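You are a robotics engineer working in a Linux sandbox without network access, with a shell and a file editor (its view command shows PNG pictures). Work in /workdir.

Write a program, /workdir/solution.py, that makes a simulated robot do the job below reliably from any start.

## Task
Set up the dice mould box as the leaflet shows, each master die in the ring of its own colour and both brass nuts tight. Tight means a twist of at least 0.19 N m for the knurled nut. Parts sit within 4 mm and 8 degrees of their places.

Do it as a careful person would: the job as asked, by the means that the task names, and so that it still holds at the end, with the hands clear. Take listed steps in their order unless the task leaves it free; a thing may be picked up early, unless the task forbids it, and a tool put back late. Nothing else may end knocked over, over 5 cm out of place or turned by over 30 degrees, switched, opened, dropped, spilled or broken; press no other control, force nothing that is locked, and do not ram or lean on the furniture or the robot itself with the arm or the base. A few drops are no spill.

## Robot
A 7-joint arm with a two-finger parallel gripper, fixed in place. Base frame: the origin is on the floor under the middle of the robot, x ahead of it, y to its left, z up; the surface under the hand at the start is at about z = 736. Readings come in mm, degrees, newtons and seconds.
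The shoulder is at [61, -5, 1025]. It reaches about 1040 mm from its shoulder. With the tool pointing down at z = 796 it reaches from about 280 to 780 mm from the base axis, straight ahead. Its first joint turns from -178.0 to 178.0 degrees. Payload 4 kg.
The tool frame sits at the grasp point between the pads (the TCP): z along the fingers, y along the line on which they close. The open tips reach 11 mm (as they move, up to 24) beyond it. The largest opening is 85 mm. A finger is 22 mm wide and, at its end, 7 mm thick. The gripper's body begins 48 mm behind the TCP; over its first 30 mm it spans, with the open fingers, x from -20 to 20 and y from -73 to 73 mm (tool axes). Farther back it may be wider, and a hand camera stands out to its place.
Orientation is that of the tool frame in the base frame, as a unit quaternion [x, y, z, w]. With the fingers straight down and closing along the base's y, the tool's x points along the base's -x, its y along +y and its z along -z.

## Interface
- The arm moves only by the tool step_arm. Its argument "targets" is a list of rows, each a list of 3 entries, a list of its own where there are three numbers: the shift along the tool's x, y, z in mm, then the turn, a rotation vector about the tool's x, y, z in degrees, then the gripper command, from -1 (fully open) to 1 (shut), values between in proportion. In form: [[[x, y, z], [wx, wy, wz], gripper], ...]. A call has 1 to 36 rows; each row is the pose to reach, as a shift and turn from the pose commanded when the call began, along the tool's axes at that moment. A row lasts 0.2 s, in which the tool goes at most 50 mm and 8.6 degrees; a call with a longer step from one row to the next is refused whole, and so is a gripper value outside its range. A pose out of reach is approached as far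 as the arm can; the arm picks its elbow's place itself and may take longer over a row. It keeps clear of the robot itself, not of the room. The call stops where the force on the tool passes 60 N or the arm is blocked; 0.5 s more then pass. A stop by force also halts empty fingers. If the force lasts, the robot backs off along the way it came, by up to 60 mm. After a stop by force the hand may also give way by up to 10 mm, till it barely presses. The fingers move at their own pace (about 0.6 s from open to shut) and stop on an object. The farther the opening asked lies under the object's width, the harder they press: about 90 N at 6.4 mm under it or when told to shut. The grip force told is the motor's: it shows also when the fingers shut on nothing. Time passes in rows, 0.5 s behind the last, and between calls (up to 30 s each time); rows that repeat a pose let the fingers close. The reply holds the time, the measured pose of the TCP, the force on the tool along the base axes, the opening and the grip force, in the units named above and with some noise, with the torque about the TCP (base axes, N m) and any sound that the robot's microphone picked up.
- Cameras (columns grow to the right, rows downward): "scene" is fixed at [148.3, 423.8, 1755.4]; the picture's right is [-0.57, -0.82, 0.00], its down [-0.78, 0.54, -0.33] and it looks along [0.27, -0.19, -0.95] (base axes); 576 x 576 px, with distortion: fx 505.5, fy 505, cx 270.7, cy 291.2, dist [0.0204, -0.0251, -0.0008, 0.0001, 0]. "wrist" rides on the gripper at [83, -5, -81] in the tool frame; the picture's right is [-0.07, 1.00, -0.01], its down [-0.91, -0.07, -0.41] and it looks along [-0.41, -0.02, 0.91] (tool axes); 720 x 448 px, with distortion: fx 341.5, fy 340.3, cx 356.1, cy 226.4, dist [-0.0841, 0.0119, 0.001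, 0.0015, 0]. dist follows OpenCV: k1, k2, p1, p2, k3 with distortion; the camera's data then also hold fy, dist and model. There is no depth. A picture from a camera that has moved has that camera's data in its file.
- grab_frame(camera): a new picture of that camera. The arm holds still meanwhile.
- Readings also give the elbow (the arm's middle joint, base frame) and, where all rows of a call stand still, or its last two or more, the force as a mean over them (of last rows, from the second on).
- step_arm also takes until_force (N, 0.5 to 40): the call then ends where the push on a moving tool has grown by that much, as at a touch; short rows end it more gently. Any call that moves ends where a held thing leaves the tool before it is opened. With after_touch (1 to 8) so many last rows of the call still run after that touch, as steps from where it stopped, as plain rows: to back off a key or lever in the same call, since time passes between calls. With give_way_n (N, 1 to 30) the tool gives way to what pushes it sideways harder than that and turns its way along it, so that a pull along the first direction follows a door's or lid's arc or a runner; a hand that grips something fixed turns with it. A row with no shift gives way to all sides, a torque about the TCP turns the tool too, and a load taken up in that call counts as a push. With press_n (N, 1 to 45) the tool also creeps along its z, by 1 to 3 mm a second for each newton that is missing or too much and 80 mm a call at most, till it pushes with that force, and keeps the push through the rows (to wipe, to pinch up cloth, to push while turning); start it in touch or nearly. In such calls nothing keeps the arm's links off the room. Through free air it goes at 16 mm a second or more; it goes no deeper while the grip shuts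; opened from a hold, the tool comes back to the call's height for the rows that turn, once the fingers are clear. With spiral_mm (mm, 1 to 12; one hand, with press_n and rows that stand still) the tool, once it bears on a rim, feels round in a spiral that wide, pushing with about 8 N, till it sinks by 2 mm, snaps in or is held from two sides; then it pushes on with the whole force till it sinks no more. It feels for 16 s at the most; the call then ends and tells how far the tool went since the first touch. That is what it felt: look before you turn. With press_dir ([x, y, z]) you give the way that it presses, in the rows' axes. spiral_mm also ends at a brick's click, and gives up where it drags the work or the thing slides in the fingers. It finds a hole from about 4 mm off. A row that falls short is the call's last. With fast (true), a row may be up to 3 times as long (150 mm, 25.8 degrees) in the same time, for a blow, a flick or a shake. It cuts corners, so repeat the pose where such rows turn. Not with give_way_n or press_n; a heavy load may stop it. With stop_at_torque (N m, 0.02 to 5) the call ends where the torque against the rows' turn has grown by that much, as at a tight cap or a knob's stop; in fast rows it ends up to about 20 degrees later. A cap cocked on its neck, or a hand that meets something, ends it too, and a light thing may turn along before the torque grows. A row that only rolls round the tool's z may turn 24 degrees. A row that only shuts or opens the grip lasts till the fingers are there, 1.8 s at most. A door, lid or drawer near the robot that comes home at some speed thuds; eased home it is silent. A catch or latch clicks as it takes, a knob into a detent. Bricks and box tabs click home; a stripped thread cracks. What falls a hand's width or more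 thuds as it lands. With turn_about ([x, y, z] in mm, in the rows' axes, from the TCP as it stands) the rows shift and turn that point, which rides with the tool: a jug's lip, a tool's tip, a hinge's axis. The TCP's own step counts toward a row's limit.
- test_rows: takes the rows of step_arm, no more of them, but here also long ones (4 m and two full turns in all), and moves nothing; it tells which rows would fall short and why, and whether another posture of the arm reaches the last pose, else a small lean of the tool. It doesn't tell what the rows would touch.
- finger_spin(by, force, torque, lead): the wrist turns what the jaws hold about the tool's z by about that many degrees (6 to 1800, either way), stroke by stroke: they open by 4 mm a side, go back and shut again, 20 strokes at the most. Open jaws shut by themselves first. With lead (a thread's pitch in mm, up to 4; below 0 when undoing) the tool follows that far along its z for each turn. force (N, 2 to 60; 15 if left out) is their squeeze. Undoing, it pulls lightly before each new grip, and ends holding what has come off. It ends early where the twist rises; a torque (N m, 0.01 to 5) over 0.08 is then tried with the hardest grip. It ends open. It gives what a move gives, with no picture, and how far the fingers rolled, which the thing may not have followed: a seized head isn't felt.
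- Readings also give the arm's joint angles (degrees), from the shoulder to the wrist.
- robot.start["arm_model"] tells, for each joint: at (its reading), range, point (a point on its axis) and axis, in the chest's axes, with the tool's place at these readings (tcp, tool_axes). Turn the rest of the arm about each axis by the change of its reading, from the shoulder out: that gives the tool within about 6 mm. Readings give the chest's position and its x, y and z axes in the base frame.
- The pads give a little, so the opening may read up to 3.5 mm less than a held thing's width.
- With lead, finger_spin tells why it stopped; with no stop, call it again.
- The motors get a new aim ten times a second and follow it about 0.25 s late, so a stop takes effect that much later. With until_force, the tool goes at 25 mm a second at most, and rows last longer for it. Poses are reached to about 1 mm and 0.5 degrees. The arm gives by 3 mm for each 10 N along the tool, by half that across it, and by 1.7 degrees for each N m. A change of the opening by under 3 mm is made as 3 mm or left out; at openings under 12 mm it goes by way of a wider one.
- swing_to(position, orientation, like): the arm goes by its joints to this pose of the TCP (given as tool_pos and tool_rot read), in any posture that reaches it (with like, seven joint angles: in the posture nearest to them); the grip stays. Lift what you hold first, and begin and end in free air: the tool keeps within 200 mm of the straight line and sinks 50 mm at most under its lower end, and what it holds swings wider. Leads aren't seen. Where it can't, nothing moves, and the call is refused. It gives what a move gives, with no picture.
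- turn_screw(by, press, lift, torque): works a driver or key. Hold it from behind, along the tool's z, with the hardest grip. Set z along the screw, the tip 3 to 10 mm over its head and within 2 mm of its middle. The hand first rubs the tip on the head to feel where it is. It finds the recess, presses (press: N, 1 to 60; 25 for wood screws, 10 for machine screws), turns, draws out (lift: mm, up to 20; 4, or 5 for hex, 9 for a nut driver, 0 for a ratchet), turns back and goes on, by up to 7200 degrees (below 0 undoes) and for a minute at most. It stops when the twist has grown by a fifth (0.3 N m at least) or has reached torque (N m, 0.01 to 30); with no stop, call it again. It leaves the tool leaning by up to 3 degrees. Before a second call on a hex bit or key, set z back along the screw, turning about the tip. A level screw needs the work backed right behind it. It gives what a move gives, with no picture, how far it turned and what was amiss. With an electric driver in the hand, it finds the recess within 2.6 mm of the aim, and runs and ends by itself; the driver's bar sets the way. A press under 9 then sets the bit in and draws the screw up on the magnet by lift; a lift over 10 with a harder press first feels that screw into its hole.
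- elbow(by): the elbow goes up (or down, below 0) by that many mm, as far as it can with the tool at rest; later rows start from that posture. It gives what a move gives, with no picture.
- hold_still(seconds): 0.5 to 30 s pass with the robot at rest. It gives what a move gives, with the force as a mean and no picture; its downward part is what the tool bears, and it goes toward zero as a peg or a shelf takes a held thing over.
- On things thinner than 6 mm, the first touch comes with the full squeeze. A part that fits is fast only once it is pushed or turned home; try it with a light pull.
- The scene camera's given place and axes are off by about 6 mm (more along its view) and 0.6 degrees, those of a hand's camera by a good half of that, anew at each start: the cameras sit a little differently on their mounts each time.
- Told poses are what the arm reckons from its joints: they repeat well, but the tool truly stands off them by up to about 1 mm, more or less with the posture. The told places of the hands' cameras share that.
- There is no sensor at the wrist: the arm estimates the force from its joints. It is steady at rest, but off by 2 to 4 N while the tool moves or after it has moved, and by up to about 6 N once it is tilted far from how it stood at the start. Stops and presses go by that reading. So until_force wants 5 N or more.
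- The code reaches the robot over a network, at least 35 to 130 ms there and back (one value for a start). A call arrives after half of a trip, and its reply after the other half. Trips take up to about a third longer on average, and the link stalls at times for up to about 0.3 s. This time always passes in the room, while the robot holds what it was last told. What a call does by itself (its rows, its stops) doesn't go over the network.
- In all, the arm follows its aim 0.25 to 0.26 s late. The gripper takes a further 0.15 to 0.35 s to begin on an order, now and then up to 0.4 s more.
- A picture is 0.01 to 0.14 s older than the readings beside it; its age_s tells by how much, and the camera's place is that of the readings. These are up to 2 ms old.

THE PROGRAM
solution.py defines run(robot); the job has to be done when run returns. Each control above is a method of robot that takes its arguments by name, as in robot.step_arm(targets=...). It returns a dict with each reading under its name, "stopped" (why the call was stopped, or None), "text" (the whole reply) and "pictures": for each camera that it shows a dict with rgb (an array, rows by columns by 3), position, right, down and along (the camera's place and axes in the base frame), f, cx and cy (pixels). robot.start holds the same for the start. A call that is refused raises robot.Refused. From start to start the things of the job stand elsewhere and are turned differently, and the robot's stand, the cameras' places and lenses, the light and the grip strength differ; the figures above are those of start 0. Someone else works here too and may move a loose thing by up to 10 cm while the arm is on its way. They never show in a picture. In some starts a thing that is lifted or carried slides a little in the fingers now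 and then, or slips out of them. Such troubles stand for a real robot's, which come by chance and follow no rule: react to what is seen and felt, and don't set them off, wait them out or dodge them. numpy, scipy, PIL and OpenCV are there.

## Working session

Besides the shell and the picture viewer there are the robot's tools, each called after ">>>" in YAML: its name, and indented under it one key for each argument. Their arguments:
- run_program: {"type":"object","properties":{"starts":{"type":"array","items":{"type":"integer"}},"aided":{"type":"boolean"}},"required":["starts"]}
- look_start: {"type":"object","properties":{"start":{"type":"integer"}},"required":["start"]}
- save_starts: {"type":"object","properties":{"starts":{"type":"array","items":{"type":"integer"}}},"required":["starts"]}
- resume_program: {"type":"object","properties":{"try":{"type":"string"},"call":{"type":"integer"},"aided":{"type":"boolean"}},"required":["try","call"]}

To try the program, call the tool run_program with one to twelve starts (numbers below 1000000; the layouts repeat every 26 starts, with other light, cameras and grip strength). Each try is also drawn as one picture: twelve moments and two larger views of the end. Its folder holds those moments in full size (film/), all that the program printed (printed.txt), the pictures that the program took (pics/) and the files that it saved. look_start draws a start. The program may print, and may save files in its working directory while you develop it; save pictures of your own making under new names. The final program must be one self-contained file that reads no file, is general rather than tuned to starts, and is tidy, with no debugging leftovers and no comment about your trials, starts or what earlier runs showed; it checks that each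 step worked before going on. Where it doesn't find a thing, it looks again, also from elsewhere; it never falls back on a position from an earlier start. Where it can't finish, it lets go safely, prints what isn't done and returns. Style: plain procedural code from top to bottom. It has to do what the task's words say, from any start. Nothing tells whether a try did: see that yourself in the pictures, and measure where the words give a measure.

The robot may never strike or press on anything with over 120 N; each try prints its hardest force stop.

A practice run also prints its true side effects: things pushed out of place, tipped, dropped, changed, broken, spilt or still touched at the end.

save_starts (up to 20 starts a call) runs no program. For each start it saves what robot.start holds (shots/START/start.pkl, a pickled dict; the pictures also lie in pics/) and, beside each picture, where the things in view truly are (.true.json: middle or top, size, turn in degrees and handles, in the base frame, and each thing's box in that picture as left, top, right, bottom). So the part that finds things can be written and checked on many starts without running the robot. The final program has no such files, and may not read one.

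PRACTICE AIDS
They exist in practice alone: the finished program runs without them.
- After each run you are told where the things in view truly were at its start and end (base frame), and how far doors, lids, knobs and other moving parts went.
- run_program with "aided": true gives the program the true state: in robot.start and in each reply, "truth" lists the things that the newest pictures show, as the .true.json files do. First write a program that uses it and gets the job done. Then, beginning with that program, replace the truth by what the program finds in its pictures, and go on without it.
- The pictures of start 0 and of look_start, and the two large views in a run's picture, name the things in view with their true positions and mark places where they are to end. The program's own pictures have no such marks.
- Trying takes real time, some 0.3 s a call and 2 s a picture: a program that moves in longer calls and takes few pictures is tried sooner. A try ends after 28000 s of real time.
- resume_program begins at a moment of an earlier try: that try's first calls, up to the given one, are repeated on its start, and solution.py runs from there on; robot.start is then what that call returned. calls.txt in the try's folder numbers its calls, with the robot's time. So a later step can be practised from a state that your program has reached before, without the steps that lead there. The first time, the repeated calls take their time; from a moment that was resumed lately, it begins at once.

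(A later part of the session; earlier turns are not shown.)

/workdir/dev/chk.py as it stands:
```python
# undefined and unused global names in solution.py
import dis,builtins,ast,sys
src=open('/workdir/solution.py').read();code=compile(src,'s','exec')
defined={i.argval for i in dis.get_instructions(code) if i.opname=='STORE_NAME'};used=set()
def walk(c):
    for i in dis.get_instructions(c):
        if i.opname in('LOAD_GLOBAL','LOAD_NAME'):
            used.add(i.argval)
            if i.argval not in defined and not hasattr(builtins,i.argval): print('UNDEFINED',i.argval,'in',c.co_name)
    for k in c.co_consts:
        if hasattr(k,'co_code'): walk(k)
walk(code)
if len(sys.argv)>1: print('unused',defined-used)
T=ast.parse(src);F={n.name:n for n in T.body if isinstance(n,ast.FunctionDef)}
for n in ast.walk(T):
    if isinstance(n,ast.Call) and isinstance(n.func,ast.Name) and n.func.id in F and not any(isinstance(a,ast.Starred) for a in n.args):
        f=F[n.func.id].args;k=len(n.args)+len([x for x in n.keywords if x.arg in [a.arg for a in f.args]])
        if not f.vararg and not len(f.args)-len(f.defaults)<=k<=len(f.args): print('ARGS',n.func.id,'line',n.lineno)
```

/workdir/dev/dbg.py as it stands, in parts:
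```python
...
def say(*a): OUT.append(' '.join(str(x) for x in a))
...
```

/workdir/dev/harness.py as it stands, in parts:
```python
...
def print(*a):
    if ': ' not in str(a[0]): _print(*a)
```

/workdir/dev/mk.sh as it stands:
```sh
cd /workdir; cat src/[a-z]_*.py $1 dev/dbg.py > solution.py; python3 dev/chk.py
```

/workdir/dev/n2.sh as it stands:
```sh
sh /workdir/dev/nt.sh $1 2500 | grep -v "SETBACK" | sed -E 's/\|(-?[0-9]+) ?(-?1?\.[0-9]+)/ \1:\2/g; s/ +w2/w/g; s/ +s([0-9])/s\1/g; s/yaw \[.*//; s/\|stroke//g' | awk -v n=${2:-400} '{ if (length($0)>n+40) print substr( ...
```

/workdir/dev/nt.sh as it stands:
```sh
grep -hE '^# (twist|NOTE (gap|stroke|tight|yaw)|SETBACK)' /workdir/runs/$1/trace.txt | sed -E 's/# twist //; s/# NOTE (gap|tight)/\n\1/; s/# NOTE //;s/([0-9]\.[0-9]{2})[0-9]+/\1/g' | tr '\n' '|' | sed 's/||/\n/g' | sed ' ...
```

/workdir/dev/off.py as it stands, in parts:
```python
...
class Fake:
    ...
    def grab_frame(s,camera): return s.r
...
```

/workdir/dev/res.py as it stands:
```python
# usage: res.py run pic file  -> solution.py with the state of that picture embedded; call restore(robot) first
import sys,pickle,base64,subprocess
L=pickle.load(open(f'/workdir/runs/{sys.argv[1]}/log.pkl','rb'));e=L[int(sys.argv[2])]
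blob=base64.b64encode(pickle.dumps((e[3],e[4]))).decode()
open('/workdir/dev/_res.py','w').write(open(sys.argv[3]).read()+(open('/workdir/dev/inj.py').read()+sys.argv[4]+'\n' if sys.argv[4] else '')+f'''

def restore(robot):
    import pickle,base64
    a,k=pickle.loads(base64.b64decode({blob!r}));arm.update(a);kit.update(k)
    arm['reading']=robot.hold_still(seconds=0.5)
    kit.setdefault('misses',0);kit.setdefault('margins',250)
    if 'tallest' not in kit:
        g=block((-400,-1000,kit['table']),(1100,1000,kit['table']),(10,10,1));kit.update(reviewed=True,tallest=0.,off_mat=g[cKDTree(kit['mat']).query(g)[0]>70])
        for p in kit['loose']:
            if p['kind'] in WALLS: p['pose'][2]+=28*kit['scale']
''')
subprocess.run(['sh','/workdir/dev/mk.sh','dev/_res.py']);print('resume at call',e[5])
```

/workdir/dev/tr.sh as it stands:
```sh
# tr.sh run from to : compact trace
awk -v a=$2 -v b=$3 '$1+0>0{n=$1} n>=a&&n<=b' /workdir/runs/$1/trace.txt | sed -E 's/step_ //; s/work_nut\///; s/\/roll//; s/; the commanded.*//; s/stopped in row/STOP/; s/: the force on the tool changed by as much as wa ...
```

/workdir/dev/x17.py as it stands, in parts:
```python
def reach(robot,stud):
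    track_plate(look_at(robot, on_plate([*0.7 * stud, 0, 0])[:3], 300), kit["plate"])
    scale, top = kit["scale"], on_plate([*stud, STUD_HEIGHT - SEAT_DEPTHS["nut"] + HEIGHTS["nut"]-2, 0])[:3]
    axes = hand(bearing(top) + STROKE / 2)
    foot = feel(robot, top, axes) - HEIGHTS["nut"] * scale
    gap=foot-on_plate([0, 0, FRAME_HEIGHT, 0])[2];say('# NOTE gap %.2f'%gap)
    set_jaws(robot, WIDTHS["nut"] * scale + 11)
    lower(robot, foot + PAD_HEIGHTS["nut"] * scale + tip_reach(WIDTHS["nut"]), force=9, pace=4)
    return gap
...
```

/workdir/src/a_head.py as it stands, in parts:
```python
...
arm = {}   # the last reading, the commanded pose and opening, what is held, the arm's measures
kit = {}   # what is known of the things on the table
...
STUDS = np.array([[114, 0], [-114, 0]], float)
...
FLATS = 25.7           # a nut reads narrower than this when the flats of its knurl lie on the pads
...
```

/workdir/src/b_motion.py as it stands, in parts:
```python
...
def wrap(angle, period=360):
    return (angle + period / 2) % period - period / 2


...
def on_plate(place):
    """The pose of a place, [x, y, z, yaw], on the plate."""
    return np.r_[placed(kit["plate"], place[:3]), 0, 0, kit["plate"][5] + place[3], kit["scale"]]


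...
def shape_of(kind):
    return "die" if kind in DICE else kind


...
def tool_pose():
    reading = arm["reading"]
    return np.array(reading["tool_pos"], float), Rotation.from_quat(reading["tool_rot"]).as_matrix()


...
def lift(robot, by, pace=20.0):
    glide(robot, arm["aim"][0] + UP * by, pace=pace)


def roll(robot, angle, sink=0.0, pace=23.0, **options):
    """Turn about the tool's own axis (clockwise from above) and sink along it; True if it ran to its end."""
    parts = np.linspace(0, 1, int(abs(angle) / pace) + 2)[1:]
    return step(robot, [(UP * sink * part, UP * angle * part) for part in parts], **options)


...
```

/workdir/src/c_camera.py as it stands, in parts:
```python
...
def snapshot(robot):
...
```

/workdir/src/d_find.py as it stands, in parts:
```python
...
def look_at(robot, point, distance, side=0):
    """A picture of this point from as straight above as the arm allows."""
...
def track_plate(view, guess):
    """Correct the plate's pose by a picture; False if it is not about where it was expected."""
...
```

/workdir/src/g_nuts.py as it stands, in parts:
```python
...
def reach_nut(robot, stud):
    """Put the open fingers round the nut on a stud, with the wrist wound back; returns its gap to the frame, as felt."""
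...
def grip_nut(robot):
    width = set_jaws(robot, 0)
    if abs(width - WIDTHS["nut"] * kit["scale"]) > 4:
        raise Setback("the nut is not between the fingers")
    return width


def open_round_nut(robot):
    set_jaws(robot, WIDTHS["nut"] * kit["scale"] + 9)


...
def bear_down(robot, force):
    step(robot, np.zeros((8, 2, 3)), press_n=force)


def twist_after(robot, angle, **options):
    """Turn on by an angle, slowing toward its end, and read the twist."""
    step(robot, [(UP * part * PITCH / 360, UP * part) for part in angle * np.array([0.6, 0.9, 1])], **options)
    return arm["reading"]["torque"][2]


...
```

```bash
cd /workdir; sh dev/n2.sh 044_start104; tail -22 runs/044_start104/trace.txt | sed -E 's/stopped in row.*/STOP/; s/\{.*\} //; s/ t [0-9.]+ p/ p/; s/step_ //' | cut -c1-150
```

```text
|gap 5.78 frame-.23 268 268 268 268 268 268 
gap 1.78 frame-.33 192 192 
gap.68 frame-.23
gap.98 frame-.53 118:-.00  110:-.02  102:.03  94:.04  86:.08  78:-.00  70:-.01  62:.08  54:.04  46:-.00  38:-.02  30:.04  22:-.12  14:-.05  6:-.05  -2:.03  -10:.15  -18:.11  -26:.02  -34:.01  -42:.03  -50:.02  -58:-.00  -66:.01  -74:-.00  -82:.01  -90:-.04  -98:.02  -106:-.07  -114:-.07  -122:-.02  -130:-.10  -138:-.04  
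gap.18 frame-.53 127:-.01  119:-.03  111:.00  103:-.01  95:.03  87:-.01  79:.03  71:-.01  63:.08  55:-.01  47:.00  39:.00  31:.05  23:.05  15:.14  7:.08  -1:.08  -9:-.01  -17:-.04  -25:.00  -33:.08  -41:.08  -49:.08  -57:.02  -65:.00  -73:.03  -81:-.01  -89:.10  -97:.15  -105:.02  -113:.02  -121:.04  -129:.08  -137:.11  
gap -1.52 frame.57 127:.11  119:.14  111:.00  103:.09  95:-.01  87:.03  79:-.03  71:-.05  64:.24  56:.79s4
gap -1.72 frame.47 back 24.0 24.0 back 24.0 23.7 back 23.7 23.7 back 23.7 23.7
gap-.82 frame-.33
gap -6.12 frame-.13|

354 seat/reach_nut/feel  p 568.7 177.5 881.0 h 158.0 -0.1 -0.1 F 0.9 -0.4 -0.1 T 0.14 0.16 -0.09 w 0.0 61.3
355 swing seat/reach_nut/feel  p 595.0 135.8 881.3 h 158.0 -0.1 0.0 F 1.4 -0.1 -0.1 T 0.06 0.26 -0.1 w 0.0 61.9
356 seat/reach_nut/feel  p 594.1 135.7 881.6 h 158.1 0.0 0.0 F 0.9 0.1 0.6 T 0.04 0.17 -0.08 w 0.0 62.2
357 seat/reach_nut/feel/lower p 594.3 136.0 859.4 h 158.1 0.0 0.0 F 0.5 0.2 0.7 T 0.03 0.04 0.01 w 0.0 60.9
358 seat/reach_nut/feel/lower p 595.0 135.7 839.3 h 158.1 0.0 0.1 F 0.9 -0.4 1.9 T 0.07 0.04 0.0 w 0.0 61.5
359 seat/reach_nut/feel/lift  p 593.8 135.6 858.8 h 158.1 0.0 0.0 F 0.4 1.3 -0.4 T -0.21 0.03 -0.05 w 0.0 61.8
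# NOTE gap -6.12 frame -0.13
360 seat/reach_nut/set_jaws/roll  p 593.9 135.7 858.8 h 158.1 0.0 0.0 F 0.5 1.3 -0.2 T -0.21 0.04 -0.05 w 36.0 0.0
361 seat/reach_nut/lower p 594.1 136.3 828.9 h 158.1 0.0 0.0 F -0.1 0.0 0.8 T 0.02 -0.07 0.01 w 36.0 0.0
362 seat/zero/twist_after  p 594.6 135.9 829.2 h 150.5 0.0 0.0 F 0.6 -0.6 0.6 T 0.05 0.03 -0.01 w 36.0 0.1
363 seat/zero/twist_after  p 594.6 136.3 829.4 h 158.1 0.0 0.0 F 0.4 -0.1 0.8 T 0.0 -0.03 -0.09 w 36.0 0.0
364 seat/zero/twist_after  p 594.6 135.6 829.2 h 150.3 0.0 0.0 F 0.6 0.5 -1.0 T -0.02 0.01 -0.08 w 36.0 0.0
365 seat/zero/twist_after  p 594.6 136.0 829.5 h 158.0 0.0 0.0 F 0.7 -1.0 0.2 T 0.24 0.1 -0.18 w 36.0 0.1
366 seat/zero/twist_after  p 594.6 135.8 829.2 h 150.5 0.0 0.0 F 1.1 0.2 1.8 T 0.04 0.2 0.01 w 36.0 0.1
367 seat/zero/twist_after  p 594.7 135.7 829.5 h 158.4 0.0 0.0 F 1.0 0.0 0.3 T 0.01 0.06 0.06 w 36.0 0.1
368 seat/zero/twist_after  p 594.1 135.9 829.2 h 150.3 0.0 0.0 F 0.7 -0.5 -0.2 T 0.18 0.15 0.07 w 36.0 0.0
369 seat/zero/twist_after  p 594.7 135.6 829.6 h 158.0 0.0 0.0 F -0.5 0.0 -1.1 T 0.1 -0.1 0.05 w 36.0 0.1
370 seat/zero/twist_after  p 594.3 135.7 829.3 h 150.5 0.0 0.0 F -0.5 -1.1 -0.6 T 0.14 -0.07 -0.06 w 36.0 0.0
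371 seat/zero/twist_after  p 594.2 136.3 829.7 h 158.1 0.0 0.0 F 0.3 0.0 0.7 T 0.01 0.01 -0.04 w 36.0 0.1
372 seat/zero/twist_after  p 594.2 136.0 829.3 h 150.3 0.0 0.0 F 1.9 -0.5 -0.4 T 0.05 0.27 0.02 w 36.0 0.0
373 seat/zero/twist_after  p 594.7 135.5 829.5 h 158.0 0.0 0.0 F 0.9 -0.1 -0.5 T -0.07 0.12 -0.05 w 36.0 0.1
374 seat/grip_nut/set_jaws/roll  p 594.6 135.6 829.4 h 158.0 0.0 0.0 F 1.3 -0.1 -0.5 T -0.18 0.22 0.01 w 5.1 75.1
```

View /workdir/runs/044_start104/film.png

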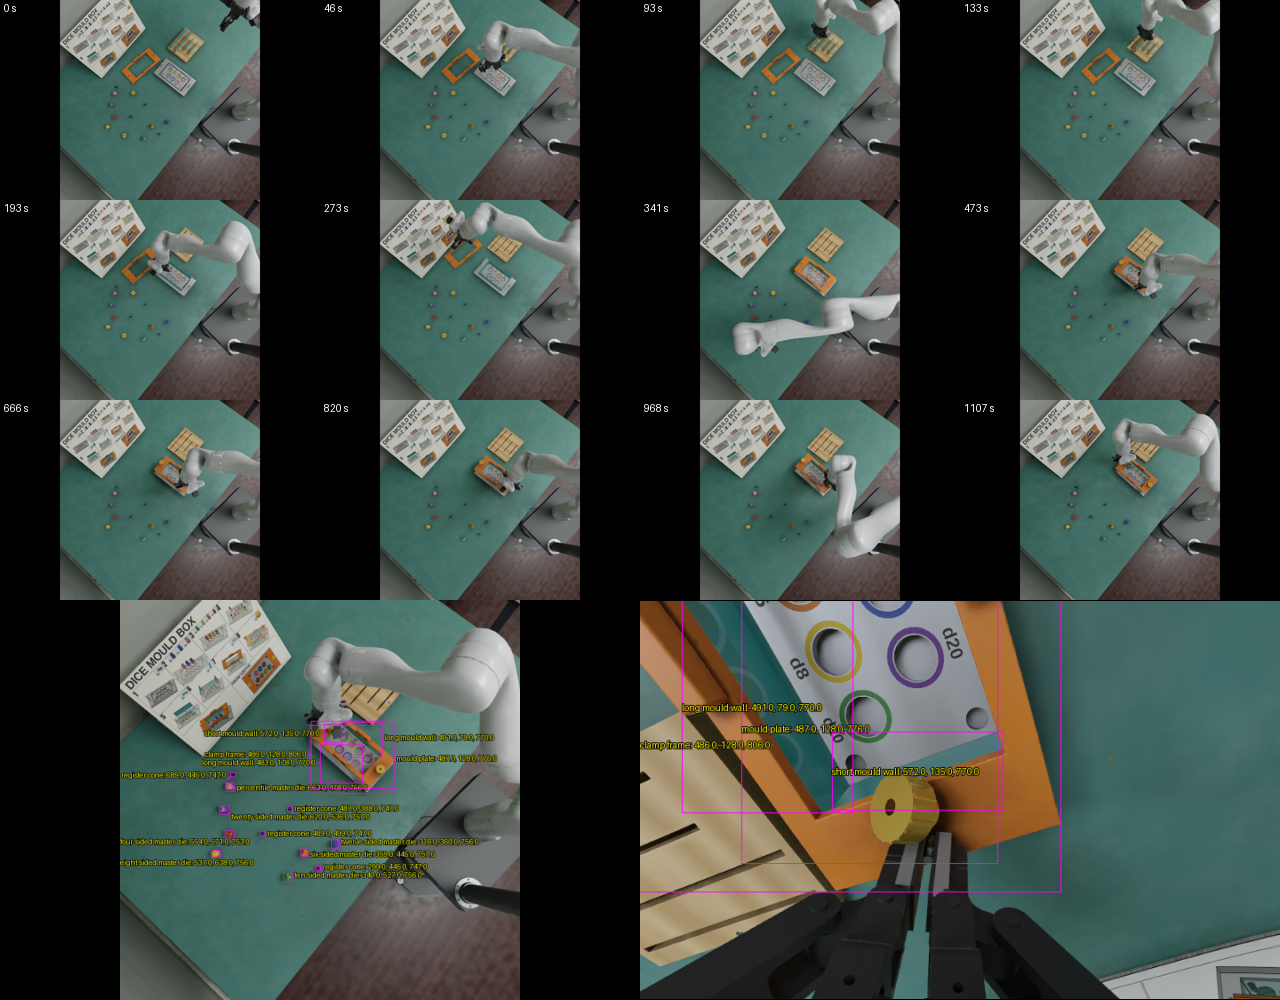

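```bash
cd /workdir; cat > dev/n11.py <<'E'
import sys,re,glob,numpy as np
for f in sorted(sum([glob.glob(f'/workdir/runs/{p}*/trace.txt') for p in sys.argv[1:]],[])):
    nuts=[];cur=None;grip=False;last=None;pend=None
    for l in open(f):
        m=re.match(r'\d+ step_ (\S+) .*?t \S+ p (\S+) (\S+) (\S+) h (\S+) .* T \S+ \S+ (\S+) w (\S+) (\S+)',l)
        if l.startswith('# NOTE gap') and 'stud' not in l:
            t=l.split();g=float(t[3]);fr=float(t[5]) if len(t)>5 else 0
            cur=next((n for n in nuts if np.linalg.norm(n['p']-p)<60),None)
            if cur is None: cur=dict(p=p,feet=[],rot=0,T=[],fr=[],w=[]);nuts.append(cur)
            cur['feet'].append((cur['rot'],g+fr));cur['fr'].append(fr)
        if not m: continue
        p=np.array([float(m[2]),float(m[3])]);h=float(m[5])
        if cur and 20<float(m[7])<29 and float(m[8])>25 and 'set_jaws' not in m[1] and ('roll' in m[1] or 'twist_after' in m[1]) and np.linalg.norm(cur['p']-p)<40:
            cur['rot']+=(last-h+20)%360-20;cur['T'].append(float(m[6]))
        last=h
    for n in nuts:
        F=np.array(n['feet']);lev=np.median(n['fr'][:3])
        if len(F)<3: continue
        k=np.polyfit(F[:,0]/360,F[:,1],1);end=np.mean(F[1:,1]-(n['rot']-F[1:,0])/360)
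        print(f.split('/')[3],'start %.2f turns %.2f slope %.2f end %.2f level %.2f rel %.2f maxT %.2f'%(F[0,1],n['rot']/360,k[0],end,lev,end-lev,max(n['T'])))
E
python3 dev/n11.py 041 043
```

```text
041_start400 start 4.92 turns 5.11 slope -0.98 end -0.12 level -0.19 rel 0.07 maxT 0.52
041_start400 start 5.12 turns 5.58 slope -0.99 end -0.36 level -0.29 rel -0.07 maxT 0.39
041_start401 start 5.93 turns 6.33 slope -0.98 end -0.30 level -0.24 rel -0.06 maxT 0.58
041_start401 start 6.03 turns 6.37 slope -0.95 end -0.09 level -0.14 rel 0.05 maxT 1.38
041_start402 start 4.52 turns 5.25 slope -1.00 end -0.67 level -0.24 rel -0.43 maxT 0.70
041_start402 start 4.72 turns 5.09 slope -0.99 end -0.35 level -0.34 rel -0.01 maxT 0.65
041_start403 start 5.68 turns 5.93 slope -0.95 end 0.02 level 0.20 rel -0.18 maxT 0.62
041_start403 start 5.78 turns 6.33 slope -0.92 end -0.12 level 0.10 rel -0.22 maxT 0.77
041_start404 start 5.57 turns 5.88 slope -0.98 end -0.26 level -0.33 rel 0.07 maxT 0.55
041_start404 start 5.77 turns 6.11 slope -0.99 end -0.25 level -0.23 rel -0.02 maxT 0.57
041_start405 start 5.33 turns 5.22 slope -0.96 end 0.28 level 0.18 rel 0.10 maxT 0.49
041_start405 start 5.63 turns 5.63 slope -1.00 end 0.03 level 0.28 rel -0.25 maxT 0.91
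041_start406 start 4.76 turns 6.05 slope -0.94 end -0.96 level -0.97 rel 0.01 maxT 0.48
041_start406 start 4.96 turns 6.17 slope -0.95 end -0.98 level -0.97 rel -0.01 maxT 0.41
041_start407 start 4.61 turns 5.34 slope -0.94 end -0.47 level -0.18 rel -0.29 maxT 0.69
041_start407 start 4.81 turns 5.27 slope -0.91 end -0.07 level -0.08 rel 0.01 maxT 1.78
041_start408 start 4.60 turns 5.31 slope -0.93 end -0.41 level -0.36 rel -0.05 maxT 0.33
041_start408 start 4.50 turns 5.60 slope -0.89 end -0.60 level -0.46 rel -0.14 maxT 0.54
041_start409 start 6.09 turns 6.63 slope -0.88 end 0.20 level 0.32 rel -0.12 maxT 0.58
041_start409 start 6.49 turns 6.84 slope -0.91 end 0.16 level 0.22 rel -0.06 maxT 0.49
041_start410 start 4.63 turns 5.08 slope -0.98 end -0.34 level -0.16 rel -0.18 maxT 0.64
041_start410 start 5.13 turns 5.40 slope -1.02 end -0.38 level -0.26 rel -0.12 maxT 1.51
041_start411 start 6.02 turns 6.01 slope -1.01 end -0.06 level -0.03 rel -0.03 maxT 0.38
041_start411 start 6.02 turns 6.11 slope -0.99 end -0.03 level 0.17 rel -0.20 maxT 1.10
043_start401 start 5.82 turns 6.42 slope -0.94 end -0.30 level 0.00 rel -0.30 maxT 1.17
043_start401 start 6.22 turns 6.37 slope -0.95 end 0.12 level 0.00 rel 0.12 maxT 1.32
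043_start407 start 4.41 turns 5.23 slope -0.91 end -0.52 level 0.00 rel -0.52 maxT 1.56
```

```bash
cd /workdir; grep -h "proud\|^# short" runs/035_start104/trace.txt | cut -c1-24 | tr '\n' ' '; echo; grep -h "proud" runs/041_start40[0-6]/trace.txt | cut -c14-24 | tr '\n' ' '; cat > dev/x19.py <<'E'
_steps=steps
def undo(robot,stud):
    reach_nut(robot,stud);roll(robot,250)
    for i in range(5):
        if grip_nut(robot) <= FLATS * kit["scale"]: break
        open_round_nut(robot);roll(robot, 9)
    grip_nut(robot);press = arm["reading"]["grip_force"] / 4.5;bear_down(robot, press);t=0
    for a in [3]*8+[8]*18:
        t+=a;say('# twist %.0f %.2f'%(t,twist_after(robot,-a,press_n=press)))
    bear_down(robot,1);open_round_nut(robot);lift(robot,55)
def steps(): return [s for s in _steps() if s[1] is not review and not (s[1] is fit_part and shape_of(s[2]) in('die','cone'))]+[('undo',undo,s) for s in STUDS]
ATTEMPTS=8
E
sh dev/mk.sh dev/x19.py
```

```text
# short -0.6 1 [0.22 0.0 # NOTE proud -0.3 # short -0.6 1 [-0.05  0 # NOTE proud -0.3 # short -0.8 1 [-0.19 -0 # NOTE proud -0.7 # short -0.9 1 [-0.04 -0 # NOTE proud -0.3 # short -1.8 1 [ 0.34 -0 # short -0.8 1 [ 0.12 -0 # short -0.0 1 [-0.02  0 
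0.0 -0.3 -0.3 0.2 -0.2 -0.3 -0.0 -0.2 -0.3 -0.7 -0.6 -0.5 0.1 0.0 0.3 0.1 -0.1 -0.2 -0.5 -0.3 -0.0 0.2 0.3 0.2 -1.1 -0.9 -1.1 -0.8 
```

>>> run_program:
  starts: [104,400,404,405,204]
  aided: true

```text
start 104: the program ran to its end; ended at 1610 s after 943 calls; force stops 0; side effects: mould nut0 was turned back after it was tightened; picture: runs/045_start104/film.png
truly, at the start (base frame, mm): mould plate middle [489.0, 135.0, 776.0], turned 8.0 degrees; four-sided master die middle [554.0, 571.0, 753.0], turned -100.0 degrees; six-sided master die middle [359.0, 445.0, 757.0], turned 152.0 degrees; eight-sided master die middle [537.0, 638.0, 756.0], turned -30.0 degrees; ten-sided master die middle [340.0, 527.0, 756.0], turned -93.0 degrees; percentile master die middle [663.0, 478.0, 756.0], turned -70.0 degrees; twelve-sided master die middle [316.0, 360.0, 756.0], turned 20.0 degrees; twenty-sided master die middle [620.0, 536.0, 757.0], turned -162.0 degrees; register cone middle [299.0, 445.0, 747.0], turned -60.0 degrees; register cone middle [487.0, 388.0, 747.0], turned 69.0 degrees; register cone middle [489.0, 499.0, 747.0], turned 55.0 degrees; register cone middle [689.0, 445.0, 747.0], turned -21.0 degrees; short mould wall middle [539.0, -76.0, 766.0], turned -83.0 degrees; short mould wall middle [578.0, -72.0, 766.0], turned -83.0 degrees; long mould wall middle [617.0, -67.0, 766.0], turned -83.0 degrees; long mould wall middle [656.0, -63.0, 766.0], turned -83.0 degrees
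truly, at the end (base frame, mm): mould plate middle [494.0, 108.0, 776.0], turned 12.0 degrees; four-sided master die middle [554.0, 571.0, 753.0], turned -100.0 degrees; six-sided master die middle [359.0, 445.0, 757.0], turned 152.0 degrees; eight-sided master die middle [537.0, 638.0, 756.0], turned -30.0 degrees; ten-sided master die middle [340.0, 527.0, 756.0], turned -93.0 degrees; percentile master die middle [663.0, 478.0, 756.0], turned -70.0 degrees; twelve-sided master die middle [316.0, 360.0, 756.0], turned 20.0 degrees; twenty-sided master die middle [620.0, 536.0, 757.0], turned -162.0 degrees; register cone middle [299.0, 445.0, 747.0], turned -60.0 degrees; register cone middle [487.0, 388.0, 747.0], turned 69.0 degrees; register cone middle [489.0, 499.0, 747.0], turned 55.0 degrees; register cone middle [689.0, 445.0, 747.0], turned -21.0 degrees; short mould wall middle [411.0, 91.0, 770.0], turned 102.0 degrees; short mould wall middle [577.0, 126.0, 770.0], turned 102.0 degrees; long mould wall middle [504.0, 60.0, 770.0], turned 12.0 degrees; long mould wall middle [483.0, 157.0, 770.0], turned 12.0 degrees
fitting a nut: it slipped out of the fingers
The mould box is set up and both nuts are tight.
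real 1785

start 400: the program ran to its end; ended at 1266 s after 746 calls; force stops 0; side effects: mould nut0 was turned back after it was tightened; picture: runs/045_start400/film.png
truly, at the start (base frame, mm): mould plate middle [509.0, 181.0, 788.0], turned 15.0 degrees; four-sided master die middle [614.0, 313.0, 765.0], turned 177.0 degrees; six-sided master die middle [851.0, 481.0, 769.0], turned -145.0 degrees; eight-sided master die middle [590.0, 357.0, 769.0], turned 34.0 degrees; ten-sided master die middle [496.0, 328.0, 768.0], turned -22.0 degrees; percentile master die middle [539.0, 411.0, 768.0], turned -105.0 degrees; twelve-sided master die middle [609.0, 464.0, 768.0], turned 61.0 degrees; twenty-sided master die middle [707.0, 437.0, 769.0], turned 20.0 degrees; register cone middle [424.0, 412.0, 759.0], turned 177.0 degrees; register cone middle [689.0, 376.0, 759.0], turned 11.0 degrees; register cone middle [460.0, 333.0, 759.0], turned 137.0 degrees; register cone middle [539.0, 568.0, 759.0], turned 15.0 degrees; short mould wall middle [518.0, -154.0, 779.0], turned -95.0 degrees; short mould wall middle [558.0, -157.0, 779.0], turned -95.0 degrees; long mould wall middle [598.0, -161.0, 779.0], turned -95.0 degrees; long mould wall middle [638.0, -165.0, 779.0], turned -95.0 degrees
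truly, at the end (base frame, mm): mould plate middle [517.0, 178.0, 788.0], turned 17.0 degrees; four-sided master die middle [614.0, 313.0, 765.0], turned 177.0 degrees; six-sided master die middle [851.0, 481.0, 769.0], turned -145.0 degrees; eight-sided master die middle [590.0, 357.0, 769.0], turned 34.0 degrees; ten-sided master die middle [496.0, 328.0, 768.0], turned -22.0 degrees; percentile master die middle [539.0, 411.0, 768.0], turned -105.0 degrees; twelve-sided master die middle [609.0, 464.0, 768.0], turned 61.0 degrees; twenty-sided master die middle [707.0, 437.0, 769.0], turned 20.0 degrees; register cone middle [424.0, 412.0, 759.0], turned 177.0 degrees; register cone middle [689.0, 376.0, 759.0], turned 11.0 degrees; register cone middle [460.0, 333.0, 759.0], turned 137.0 degrees; register cone middle [539.0, 568.0, 759.0], turned 15.0 degrees; short mould wall middle [435.0, 153.0, 783.0], turned 107.0 degrees; short mould wall middle [600.0, 204.0, 783.0], turned 107.0 degrees; long mould wall middle [533.0, 130.0, 783.0], turned 17.0 degrees; long mould wall middle [503.0, 227.0, 783.0], turned 17.0 degrees
The mould box is set up and both nuts are tight.
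real 1478

start 404: the program ran to its end; ended at 1420 s after 856 calls; force stops 0; side effects: none; picture: runs/045_start404/film.png
truly, at the start (base frame, mm): mould plate middle [597.0, 159.0, 784.0], turned -83.0 degrees; four-sided master die middle [403.0, 604.0, 760.0], turned 57.0 degrees; six-sided master die middle [458.0, 470.0, 764.0], turned 94.0 degrees; eight-sided master die middle [456.0, 508.0, 764.0], turned -32.0 degrees; ten-sided master die middle [444.0, 2.0, 763.0], turned 56.0 degrees; percentile master die middle [791.0, 466.0, 763.0], turned 46.0 degrees; twelve-sided master die middle [382.0, 322.0, 763.0], turned -24.0 degrees; twenty-sided master die middle [472.0, 369.0, 764.0], turned 49.0 degrees; register cone middle [359.0, 402.0, 754.0], turned 118.0 degrees; register cone middle [422.0, 251.0, 754.0], turned -120.0 degrees; register cone middle [604.0, 389.0, 754.0], turned 47.0 degrees; register cone middle [566.0, 422.0, 754.0], turned -41.0 degrees; short mould wall middle [556.0, -137.0, 774.0], turned -86.0 degrees; short mould wall middle [596.0, -135.0, 774.0], turned -86.0 degrees; long mould wall middle [637.0, -132.0, 774.0], turned -86.0 degrees; long mould wall middle [677.0, -130.0, 774.0], turned -86.0 degrees
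truly, at the end (base frame, mm): mould plate middle [597.0, 158.0, 784.0], turned -83.0 degrees; four-sided master die middle [403.0, 604.0, 760.0], turned 57.0 degrees; six-sided master die middle [458.0, 470.0, 764.0], turned 94.0 degrees; eight-sided master die middle [456.0, 508.0, 764.0], turned -32.0 degrees; ten-sided master die middle [444.0, 2.0, 763.0], turned 56.0 degrees; percentile master die middle [791.0, 466.0, 763.0], turned 46.0 degrees; twelve-sided master die middle [382.0, 322.0, 763.0], turned -24.0 degrees; twenty-sided master die middle [472.0, 369.0, 764.0], turned 49.0 degrees; register cone middle [359.0, 402.0, 754.0], turned 118.0 degrees; register cone middle [422.0, 251.0, 754.0], turned -120.0 degrees; register cone middle [604.0, 389.0, 754.0], turned 47.0 degrees; register cone middle [566.0, 422.0, 754.0], turned -41.0 degrees; short mould wall middle [585.0, 245.0, 778.0], turned 7.0 degrees; short mould wall middle [607.0, 72.0, 778.0], turned 7.0 degrees; long mould wall middle [546.0, 152.0, 778.0], turned 97.0 degrees; long mould wall middle [647.0, 164.0, 778.0], turned 97.0 degrees
The mould box is set up and both nuts are tight.
real 1632

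start 405: the program ran to its end; ended at 1262 s after 733 calls; force stops 0; side effects: mould nut1 was turned back after it was tightened; picture: runs/045_start405/film.png
truly, at the start (base frame, mm): mould plate middle [542.0, 97.0, 786.0], turned -94.0 degrees; four-sided master die middle [338.0, 495.0, 763.0], turned 59.0 degrees; six-sided master die middle [539.0, 399.0, 767.0], turned 23.0 degrees; eight-sided master die middle [523.0, 274.0, 767.0], turned 55.0 degrees; ten-sided master die middle [377.0, 430.0, 766.0], turned 22.0 degrees; percentile master die middle [739.0, 329.0, 766.0], turned 4.0 degrees; twelve-sided master die middle [600.0, 400.0, 766.0], turned -84.0 degrees; twenty-sided master die middle [680.0, 373.0, 767.0], turned 179.0 degrees; register cone middle [807.0, 252.0, 757.0], turned 77.0 degrees; register cone middle [633.0, 438.0, 757.0], turned 104.0 degrees; register cone middle [433.0, 178.0, 757.0], turned 139.0 degrees; register cone middle [687.0, 257.0, 757.0], turned 142.0 degrees; short mould wall middle [529.0, -181.0, 777.0], turned -86.0 degrees; short mould wall middle [569.0, -178.0, 777.0], turned -86.0 degrees; long mould wall middle [609.0, -175.0, 777.0], turned -86.0 degrees; long mould wall middle [649.0, -173.0, 777.0], turned -86.0 degrees
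truly, at the end (base frame, mm): mould plate middle [543.0, 98.0, 786.0], turned -94.0 degrees; four-sided master die middle [338.0, 495.0, 763.0], turned 59.0 degrees; six-sided master die middle [539.0, 399.0, 767.0], turned 23.0 degrees; eight-sided master die middle [523.0, 274.0, 767.0], turned 55.0 degrees; ten-sided master die middle [377.0, 430.0, 766.0], turned 22.0 degrees; percentile master die middle [739.0, 329.0, 766.0], turned 4.0 degrees; twelve-sided master die middle [600.0, 400.0, 766.0], turned -84.0 degrees; twenty-sided master die middle [680.0, 373.0, 767.0], turned 179.0 degrees; register cone middle [807.0, 252.0, 757.0], turned 77.0 degrees; register cone middle [633.0, 438.0, 757.0], turned 104.0 degrees; register cone middle [433.0, 178.0, 757.0], turned 139.0 degrees; register cone middle [687.0, 257.0, 757.0], turned 142.0 degrees; short mould wall middle [549.0, 185.0, 781.0], turned -4.0 degrees; short mould wall middle [537.0, 12.0, 781.0], turned -4.0 degrees; long mould wall middle [492.0, 102.0, 781.0], turned 86.0 degrees; long mould wall middle [593.0, 95.0, 781.0], turned 86.0 degrees
The mould box is set up and both nuts are tight.
real 1447

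start 204: the program ran to its end; ended at 1500 s after 851 calls; force stops 0; side effects: none; picture: runs/045_start204/film.png
truly, at the start (base frame, mm): mould plate middle [202.0, -445.0, 789.0], turned 107.0 degrees; four-sided master die middle [632.0, -348.0, 766.0], turned -179.0 degrees; six-sided master die middle [602.0, -403.0, 771.0], turned -112.0 degrees; eight-sided master die middle [541.0, -238.0, 770.0], turned -114.0 degrees; ten-sided master die middle [647.0, -558.0, 769.0], turned -129.0 degrees; percentile master die middle [336.0, -428.0, 769.0], turned 130.0 degrees; twelve-sided master die middle [521.0, -325.0, 769.0], turned -174.0 degrees; twenty-sided master die middle [565.0, -509.0, 770.0], turned 178.0 degrees; register cone middle [452.0, -436.0, 760.0], turned 158.0 degrees; register cone middle [334.0, -564.0, 760.0], turned -29.0 degrees; register cone middle [412.0, -459.0, 760.0], turned 0.0 degrees; register cone middle [369.0, -384.0, 760.0], turned -51.0 degrees; short mould wall middle [58.0, -662.0, 780.0], turned -141.0 degrees; short mould wall middle [82.0, -693.0, 780.0], turned -141.0 degrees; long mould wall middle [107.0, -723.0, 780.0], turned -141.0 degrees; long mould wall middle [131.0, -754.0, 780.0], turned -141.0 degrees
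truly, at the end (base frame, mm): mould plate middle [230.0, -239.0, 789.0], turned -108.0 degrees; four-sided master die middle [632.0, -348.0, 766.0], turned -179.0 degrees; six-sided master die middle [602.0, -403.0, 771.0], turned -112.0 degrees; eight-sided master die middle [541.0, -238.0, 770.0], turned -114.0 degrees; ten-sided master die middle [647.0, -558.0, 769.0], turned -129.0 degrees; percentile master die middle [405.0, -212.0, 769.0], turned 121.0 degrees; twelve-sided master die middle [521.0, -325.0, 769.0], turned -174.0 degrees; twenty-sided master die middle [565.0, -509.0, 770.0], turned 178.0 degrees; register cone middle [452.0, -436.0, 760.0], turned 158.0 degrees; register cone middle [334.0, -564.0, 760.0], turned -29.0 degrees; register cone middle [412.0, -459.0, 760.0], turned 0.0 degrees; register cone middle [358.0, -164.0, 760.0], turned -64.0 degrees; short mould wall middle [256.0, -159.0, 783.0], turned 163.0 degrees; long mould wall middle [183.0, -224.0, 783.0], turned 73.0 degrees; clamp frame middle [231.0, -238.0, 819.0], turned 73.0 degrees; knurled nut middle [262.0, -138.0, 825.0], turned 137.0 degrees
undo: the plate was not found again
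undo: the plate was not found again
undo: the plate was not found again
undo: the plate was not found again
undo: the plate was not found again
undo: the plate was not found again
undo: the plate was not found again
undo: the plate was not found again
Not done: undo
real 1627
```

```bash
cd /workdir; for s in 104 400 404 405; do echo == $s; sh dev/nt.sh 045_start$s 2500 | grep -v "SETBACK\|stroke" | sed -E 's/\|(-?[0-9]+) ?(-?1?\.[0-9]+)/ \1:\2/g' | awk '/^tight/{print "   ",$0;next} / 3:/{gsub(/[0-9]+:/,"");print "UNDO",$0;next} length($0)>30{ if (length($0)>130) print substr($0,1,20) " ... " substr($0,length($0)-100); else print }'; done; python3 dev/n11.py 045 | head -0
```

```text
== 104
gap.78 frame-.28 44: ...  196:.06 204:.13 212:.08 220:.03 228:.05 236:-.03 244:.04 252:-.01 260:-.04 268:.02 276:.06 284:-.01 
    tight False 284.23 idle-.03.09 press 17 23.7 23.7 23.7
gap-.02 frame-.38 17:-.01 25:-.05 33:-.07 41:-.02 49:.03 57:.12 65:.27 68:.30 71:.21 74:.33 77:.32 80:.26 83:.27 86:.55 2
    tight True 86 1.75 idle-.00.06 press 17 24.0 23.7 23.7
gap.88 frame-.28 8:. ...  200:.03 208:.19 216:.10 219:.10 227:.30 230:.02 233:.18 241:.21 244:.07 247:-.01 255:.77 3 256:.69 4
    tight True 256 3.84 idle-.05.07 press 17 24.0 23.7 23.7
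UNDO gap.28 frame-.38 -.42 -.48 -.65 -.45 -.42 -.79 -.54 -.53 -.77 -.57 -.34 -.37 -.11 -.01 -.06 .00 -.06 -.02 -.03 -.04 .01 .04 -.03 .00 -.03 -.16
UNDO gap.28 frame-.38 -.15 -.16 -.16 -.16 -.06 -.07 -.06 -.01 .03 .05 -.06 -.02 .04 .03 -.01 -.01 -.04 -.07 -.09 -.13 -.07 -.06 -.11 -.10 -.05 -.03|
== 400
gap.76 frame.18 8:-. ... .00 184:-.02 192:.01 200:.02 208:.01 216:.01 224:.16 232:.33 235:.16 238:.40 241:.22 244:.26 247:.61 
    tight True 247.73 idle-.09.06 press 19 24.0 24.0 24.4
gap.26 frame.08 26:. ... :.23 178:.09 181:.17 184:.20 187:.22 190:.17 193:.07 201:.31 204:.44 207:.18 210:.21 213:.28 216:.42 
    tight True 216.27 idle-.14.06 press 19 24.4 24.0 24.0
UNDO gap.06 frame.18 -.50 -.81 -.74 -.65 -1.03 -.63 -.47 -.85 -.49 -.48 -.44 -.41 -.22 -.08 -.14 -.13 -.15 -.22 -.21 -.10 -.12 -.21 -.29 -.23 -.13 -.12
UNDO gap.16 frame-.12 -.66 -.75 -.48 -.58 -.83 -.58 -.65 -.74 -.52 -.47 -.32 -.44 -.17 -.42 -.30 -.15 -.15 -.19 -.20 -.11 -.21 -.15 -.12 -.21 -.20 -.17|
== 404
gap.84 frame-.46 26: ... 07 194:.06 202:.05 210:.00 218:.02 226:.15 234:-.02 242:.04 250:.02 258:-.01 266:.03 274:.13 282:.03 
    tight False 282-.05 idle.08.04 press 8 24.5 24.5 24.5
gap.14 frame-.56 17:.11 25:.14 28:.22 31:.15 34:.07 42:.29 45:.14 48:.36 51:.32 54:.32 57:.31 
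    tight True 57-.07 idle.08.05 press 8 24.5 24.5 24.5
gap-.06 frame.24 44: ... .03 207:-.05 215:.13 223:.04 231:.00 239:.08 247:.16 250:.00 258:.02 266:.07 274:.41 277:.54 280:.46 
    tight True 280.15 idle.11.07 press 8 24.5 24.5 25.5
UNDO gap.44 frame-.96 .00 -.35 -.38 -.23 -.22 -.27 -.24 -.27 .01 .03 .19 -.25 -.15 -.07 -.09 .08 .15 -.24 -.21 .12 -.07 -.06 .02 -.01 .09 .13
UNDO gap.04 frame-.36 .06 .12 .05 .03 -.04 .13 .02 -.04 .02 .15 -.06 .08 .12 .08 .12 .12 .24 .02 .10 .06 .03 .13 .16 .02 .01 .05|
== 405
gap.46 frame.38 8:-. ... .02 176:.14 184:.03 192:-.00 200:.11 208:.18 211:.07 214:.17 222:.23 225:.14 228:.38 231:.37 234:.34 
    tight True 234.20 idle-.07.06 press 12 24.1 24.1 24.4
gap.86 frame.18 44:. ... :.03 204:.17 212:.13 215:.13 218:.11 221:.05 229:.03 237:.20 245:.05 248:.00 256:.20 264:.85 267:.99 
    tight True 267.13 idle-.06.07 press 12 24.4 24.1 24.9
UNDO gap.36 frame.08 -.33 -.22 -.14 -.17 -.42 -.67 -.93 -.51 -.62 -.27 -.35 -.17 -.13 -.01 .02 -.09 -.20 -.17 -.09 -.14 .00 .00 -.03 .04 -.09 -.10
UNDO gap.36 frame-.02 .04 -.12 -.12 -.12 -.02 -.07 -.08 -.16 -.04 -.06 -.08 -.17 -.14 -.11 -.05 -.10 -.12 -.15 -.05 -.09 -.09 -.08 -.15 -.06 -.14 -.14|Exception ignored on flushing sys.stdout:
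BrokenPipeError: [Errno 32] Broken pipe
```

```bash
cd /workdir; grep -E "PIC|NOTE (gap|yaw)" runs/043_start401/trace.txt | cut -c1-28 | tail -32 | tr '\n' ';'; echo; grep -B1 -E "twist (26|34) " runs/043_start401/trace.txt | grep -v "^--" | paste - - | sed -E 's/ step_.*#//' | tr '\n' ';'; python3 - <<'E'
s=open('dev/x17.py').read();t=s[:s.index('def run')].replace("""    track_plate(look_at(robot, on_plate([*0.7 * stud, 0, 0])[:3], 300), kit["plate"])
""","""    r=look_at(robot, kit['plate'][:3], 300);r=robot.r.grab_frame(camera='wrist')['truth'][0];robot.n+=1
    kit['plate'][:2]=r['centre'][:2];kit['plate'][5]+=wrap(r['yaw']-kit['plate'][5],180);track_plate(snapshot(robot), kit["plate"])
""")
open('dev/x20.py','w').write(t+'''
def unturn(robot,press):
    t=0
    for a in [3]*8+[8]*18:
        t+=a;say('# twist %.0f %.2f'%(t,twist_after(robot,-a,press_n=press)))
    bear_down(robot,1);open_round_nut(robot);lift(robot,55)
def undo(robot,stud):
    reach(robot,stud);roll(robot,250)
    for i in range(5):
        if grip_nut(robot) <= FLATS * kit["scale"]: break
        open_round_nut(robot);roll(robot, 9)
    grip_nut(robot);press = arm["reading"]["grip_force"] / 4.5;bear_down(robot, press);unturn(robot,press)
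def run(robot):
    restore(robot);arm['aim']=tool_pose()
    if arm['reading']['grip_force']>20: arm['opening']=0.;return unturn(robot,15)
    for s in STUDS: undo(robot,s)
''')
E
python3 dev/res.py 043_start401 -1 dev/x20.py ""
```

```text
117 PIC 29 line_up;123 PIC 30 ;126 PIC 31 reach/look_at;# NOTE gap 5.82;162 PIC 32 reach/look_at;# NOTE gap 1.22;# NOTE yaw [{'name': 'mould ;227 PIC 33 reach/look_at;# NOTE gap 0.62;# NOTE yaw [{'name': 'mould ;298 PIC 34 reach/look_at;# NOTE gap -0.18;# NOTE yaw [{'name': 'mould ;# NOTE gap studtop -12.04;347 PIC 35 choose/pick_out/e;349 PIC 36 choose/pick_out/e;351 PIC 37 choose/pick_out/e;355 PIC 38 take;363 PIC 39 line_up;367 PIC 40 line_up/find_plat;371 PIC 41 line_up;377 PIC 42 ;380 PIC 43 reach/look_at;# NOTE gap 6.22;416 PIC 44 reach/look_at;# NOTE gap 1.72;432 PIC 45 reach/look_at;# NOTE gap 0.82;# NOTE yaw [{'name': 'mould ;501 PIC 46 reach/look_at;# NOTE gap 0.22;# NOTE yaw [{'name': 'mould ;
254 twist 26 -0.05 ;255 twist 34 0.04 ;325 twist 26 0.12 ;326 twist 34 1.18 w24.8;528 twist 26 0.15 ;529 twist 34 1.20 w24.4;resume at call 501
```

>>> resume_program:
  try: "043_start401"
  call: 535
  aided: true

```text
start 401: the program ran to its end; ended at 1148 s after 105 calls; force stops 0; side effects: mould nut0 was turned back after it was tightened; picture: runs/046_start401/film.png
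truly, at the start (base frame, mm): mould plate middle [550.0, 77.0, 771.0], turned -77.0 degrees; four-sided master die middle [649.0, -74.0, 748.0], turned 110.0 degrees; six-sided master die middle [726.0, 261.0, 752.0], turned -12.0 degrees; eight-sided master die middle [550.0, 256.0, 751.0], turned 59.0 degrees; ten-sided master die middle [436.0, 336.0, 750.0], turned 142.0 degrees; percentile master die middle [414.0, 287.0, 750.0], turned -28.0 degrees; twelve-sided master die middle [502.0, 284.0, 751.0], turned 48.0 degrees; twenty-sided master die middle [658.0, 254.0, 751.0], turned 30.0 degrees; register cone middle [395.0, 142.0, 741.0], turned 71.0 degrees; register cone middle [823.0, 275.0, 741.0], turned -161.0 degrees; register cone middle [598.0, 284.0, 741.0], turned 43.0 degrees; register cone middle [695.0, 312.0, 741.0], turned 159.0 degrees; short mould wall middle [486.0, -196.0, 762.0], turned -95.0 degrees; short mould wall middle [526.0, -200.0, 762.0], turned -95.0 degrees; long mould wall middle [567.0, -204.0, 762.0], turned -95.0 degrees; long mould wall middle [607.0, -208.0, 762.0], turned -95.0 degrees
truly, at the end (base frame, mm): mould plate middle [576.0, 87.0, 771.0], turned -101.0 degrees; four-sided master die middle [649.0, -74.0, 748.0], turned 110.0 degrees; six-sided master die middle [726.0, 261.0, 752.0], turned -12.0 degrees; eight-sided master die middle [550.0, 256.0, 751.0], turned 59.0 degrees; ten-sided master die middle [436.0, 336.0, 750.0], turned 142.0 degrees; percentile master die middle [414.0, 287.0, 750.0], turned -28.0 degrees; twelve-sided master die middle [502.0, 284.0, 751.0], turned 48.0 degrees; twenty-sided master die middle [658.0, 254.0, 751.0], turned 30.0 degrees; register cone middle [395.0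, 142.0, 741.0], turned 71.0 degrees; register cone middle [823.0, 275.0, 741.0], turned -161.0 degrees; register cone middle [598.0, 284.0, 741.0], turned 43.0 degrees; short mould wall middle [486.0, -196.0, 762.0], turned -95.0 degrees; short mould wall middle [526.0, -200.0, 762.0], turned -95.0 degrees; long mould wall middle [567.0, -204.0, 762.0], turned -95.0 degrees; long mould wall middle [607.0, -208.0, 762.0], turned -95.0 degrees; clamp frame middle [736.0, 2.0, 740.0], turned 95.0 degrees
real 123
```

```bash
cd /workdir; sh dev/nt.sh 046_start401 2500 | sed -E 's/\|(-?[0-9]+) ?(-?1?\.[0-9]+)/ \2/g'; python3 dev/res.py 043_start401 34 dev/x20.py ""
```

```text
|gap-.18 -.13 -.15 -.13 -.12 -.09 -.04 -.05 -.09 -.06 .06 -.02 .07 .01 -.17 .01 .06 .02 -.06 -.09 -.12 -.11 -.14 -.18 -.12 -.14 -.03
gap.22 -.38 -.28 -.21 -.18 -.16 -.12 -.08 .01 .02 -.05 -.13 -.13 -.11 -.06 -.13 -.11 -.05 -.20 -.21 -.14 -.10 -.10 -.12 -.14 -.02 .04|

resume at call 298
```

>>> resume_program:
  try: "043_start401"
  call: 325
  aided: true

```text
start 401: the program ran to its end; ended at 631 s after 30 calls; force stops 0; side effects: mould nut0 was turned back after it was tightened; picture: runs/047_start401/film.png
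truly, at the start (base frame, mm): mould plate middle [550.0, 77.0, 771.0], turned -77.0 degrees; four-sided master die middle [649.0, -74.0, 748.0], turned 110.0 degrees; six-sided master die middle [726.0, 261.0, 752.0], turned -12.0 degrees; eight-sided master die middle [550.0, 256.0, 751.0], turned 59.0 degrees; ten-sided master die middle [436.0, 336.0, 750.0], turned 142.0 degrees; percentile master die middle [414.0, 287.0, 750.0], turned -28.0 degrees; twelve-sided master die middle [502.0, 284.0, 751.0], turned 48.0 degrees; twenty-sided master die middle [658.0, 254.0, 751.0], turned 30.0 degrees; register cone middle [395.0, 142.0, 741.0], turned 71.0 degrees; register cone middle [823.0, 275.0, 741.0], turned -161.0 degrees; register cone middle [598.0, 284.0, 741.0], turned 43.0 degrees; register cone middle [695.0, 312.0, 741.0], turned 159.0 degrees; short mould wall middle [486.0, -196.0, 762.0], turned -95.0 degrees; short mould wall middle [526.0, -200.0, 762.0], turned -95.0 degrees; long mould wall middle [567.0, -204.0, 762.0], turned -95.0 degrees; long mould wall middle [607.0, -208.0, 762.0], turned -95.0 degrees
truly, at the end (base frame, mm): mould plate middle [550.0, 76.0, 771.0], turned -77.0 degrees; four-sided master die middle [649.0, -74.0, 748.0], turned 110.0 degrees; six-sided master die middle [726.0, 261.0, 752.0], turned -12.0 degrees; eight-sided master die middle [550.0, 256.0, 751.0], turned 59.0 degrees; ten-sided master die middle [436.0, 336.0, 750.0], turned 142.0 degrees; percentile master die middle [414.0, 287.0, 750.0], turned -28.0 degrees; twelve-sided master die middle [502.0, 284.0, 751.0], turned 48.0 degrees; twenty-sided master die middle [658.0, 254.0, 751.0], turned 30.0 degrees; register cone middle [395.0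, 142.0, 741.0], turned 71.0 degrees; register cone middle [823.0, 275.0, 741.0], turned -161.0 degrees; register cone middle [598.0, 284.0, 741.0], turned 43.0 degrees; register cone middle [695.0, 312.0, 741.0], turned 159.0 degrees; short mould wall middle [486.0, -196.0, 762.0], turned -95.0 degrees; short mould wall middle [526.0, -200.0, 762.0], turned -95.0 degrees; long mould wall middle [567.0, -204.0, 762.0], turned -95.0 degrees; long mould wall middle [607.0, -208.0, 762.0], turned -95.0 degrees
real 40
```

```bash
cd /workdir; sh dev/nt.sh 047_start401 2500 | sed -E 's/\|(-?[0-9]+) ?(-?1?\.[0-9]+)/ \2/g'; awk '$1>270&&$1<296{n=$1} /# twist/&&n{printf "%s:%s ",n,$3;n=0}' runs/043_start401/trace.txt; echo; awk '$1>=291&&$1<=293||$1>=317&&$1<=327' runs/043_start401/trace.txt | sed -E 's/step_ .* h / /; s/ F .* T / T /' | cut -c1-80
```

```text
3-.31 -.36 -.33 -.22 -.19 -.18 -.14 -.16 -.19 -.14 -.15 -.05 -.08 -.08 -.07 -.02 -.04 -.20 -.11 -.10 -.10 -.11 -.11 -.11 -.12 -.11|

271:162 272:170 273:178 274:186 275:194 276:197 277:205 278:213 279:221 280:229 281:237 282:245 283:248 284:251 285:254 286:257 287:265 288:273 289:281 290:284 291:287 294:26 
291  -146.2 -0.3 0.3 T -0.2 0.07 0.19 w 24.4 79.5
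292  -146.2 -0.3 0.3 T -0.17 -0.11 0.21 w 24.4 79.9
293  -146.6 0.0 -0.1 T -0.17 0.06 0.02 w 35.2 0.0
317  140.6 0.0 0.0 T -0.26 0.02 -0.11 w 26.0 79.7
318  140.6 0.0 0.1 T -0.26 0.02 -0.12 w 34.7 0.0
319  131.4 0.0 0.0 T -0.04 -0.23 -0.11 w 34.7 0.0
320  131.4 0.0 0.0 T -0.04 -0.22 -0.12 w 25.5 79.4
321  131.4 0.0 0.0 T -0.03 -0.22 -0.11 w 35.2 0.1
322  122.5 0.0 0.0 T -0.14 -0.16 -0.05 w 35.2 0.1
323  122.5 0.0 0.0 T -0.15 -0.17 -0.05 w 24.4 79.6
324  122.5 0.1 0.1 T -0.13 0.04 -0.05 w 24.4 79.8
325  114.8 0.1 0.1 T -0.04 -0.24 0.11 w 24.4 79.6
326  109.0 -0.2 0.1 T -0.1 -0.02 1.17 w 24.8 80.2
327  105.7 -0.1 0.2 T 0.22 -0.22 1.13 w 24.8 79.6
```

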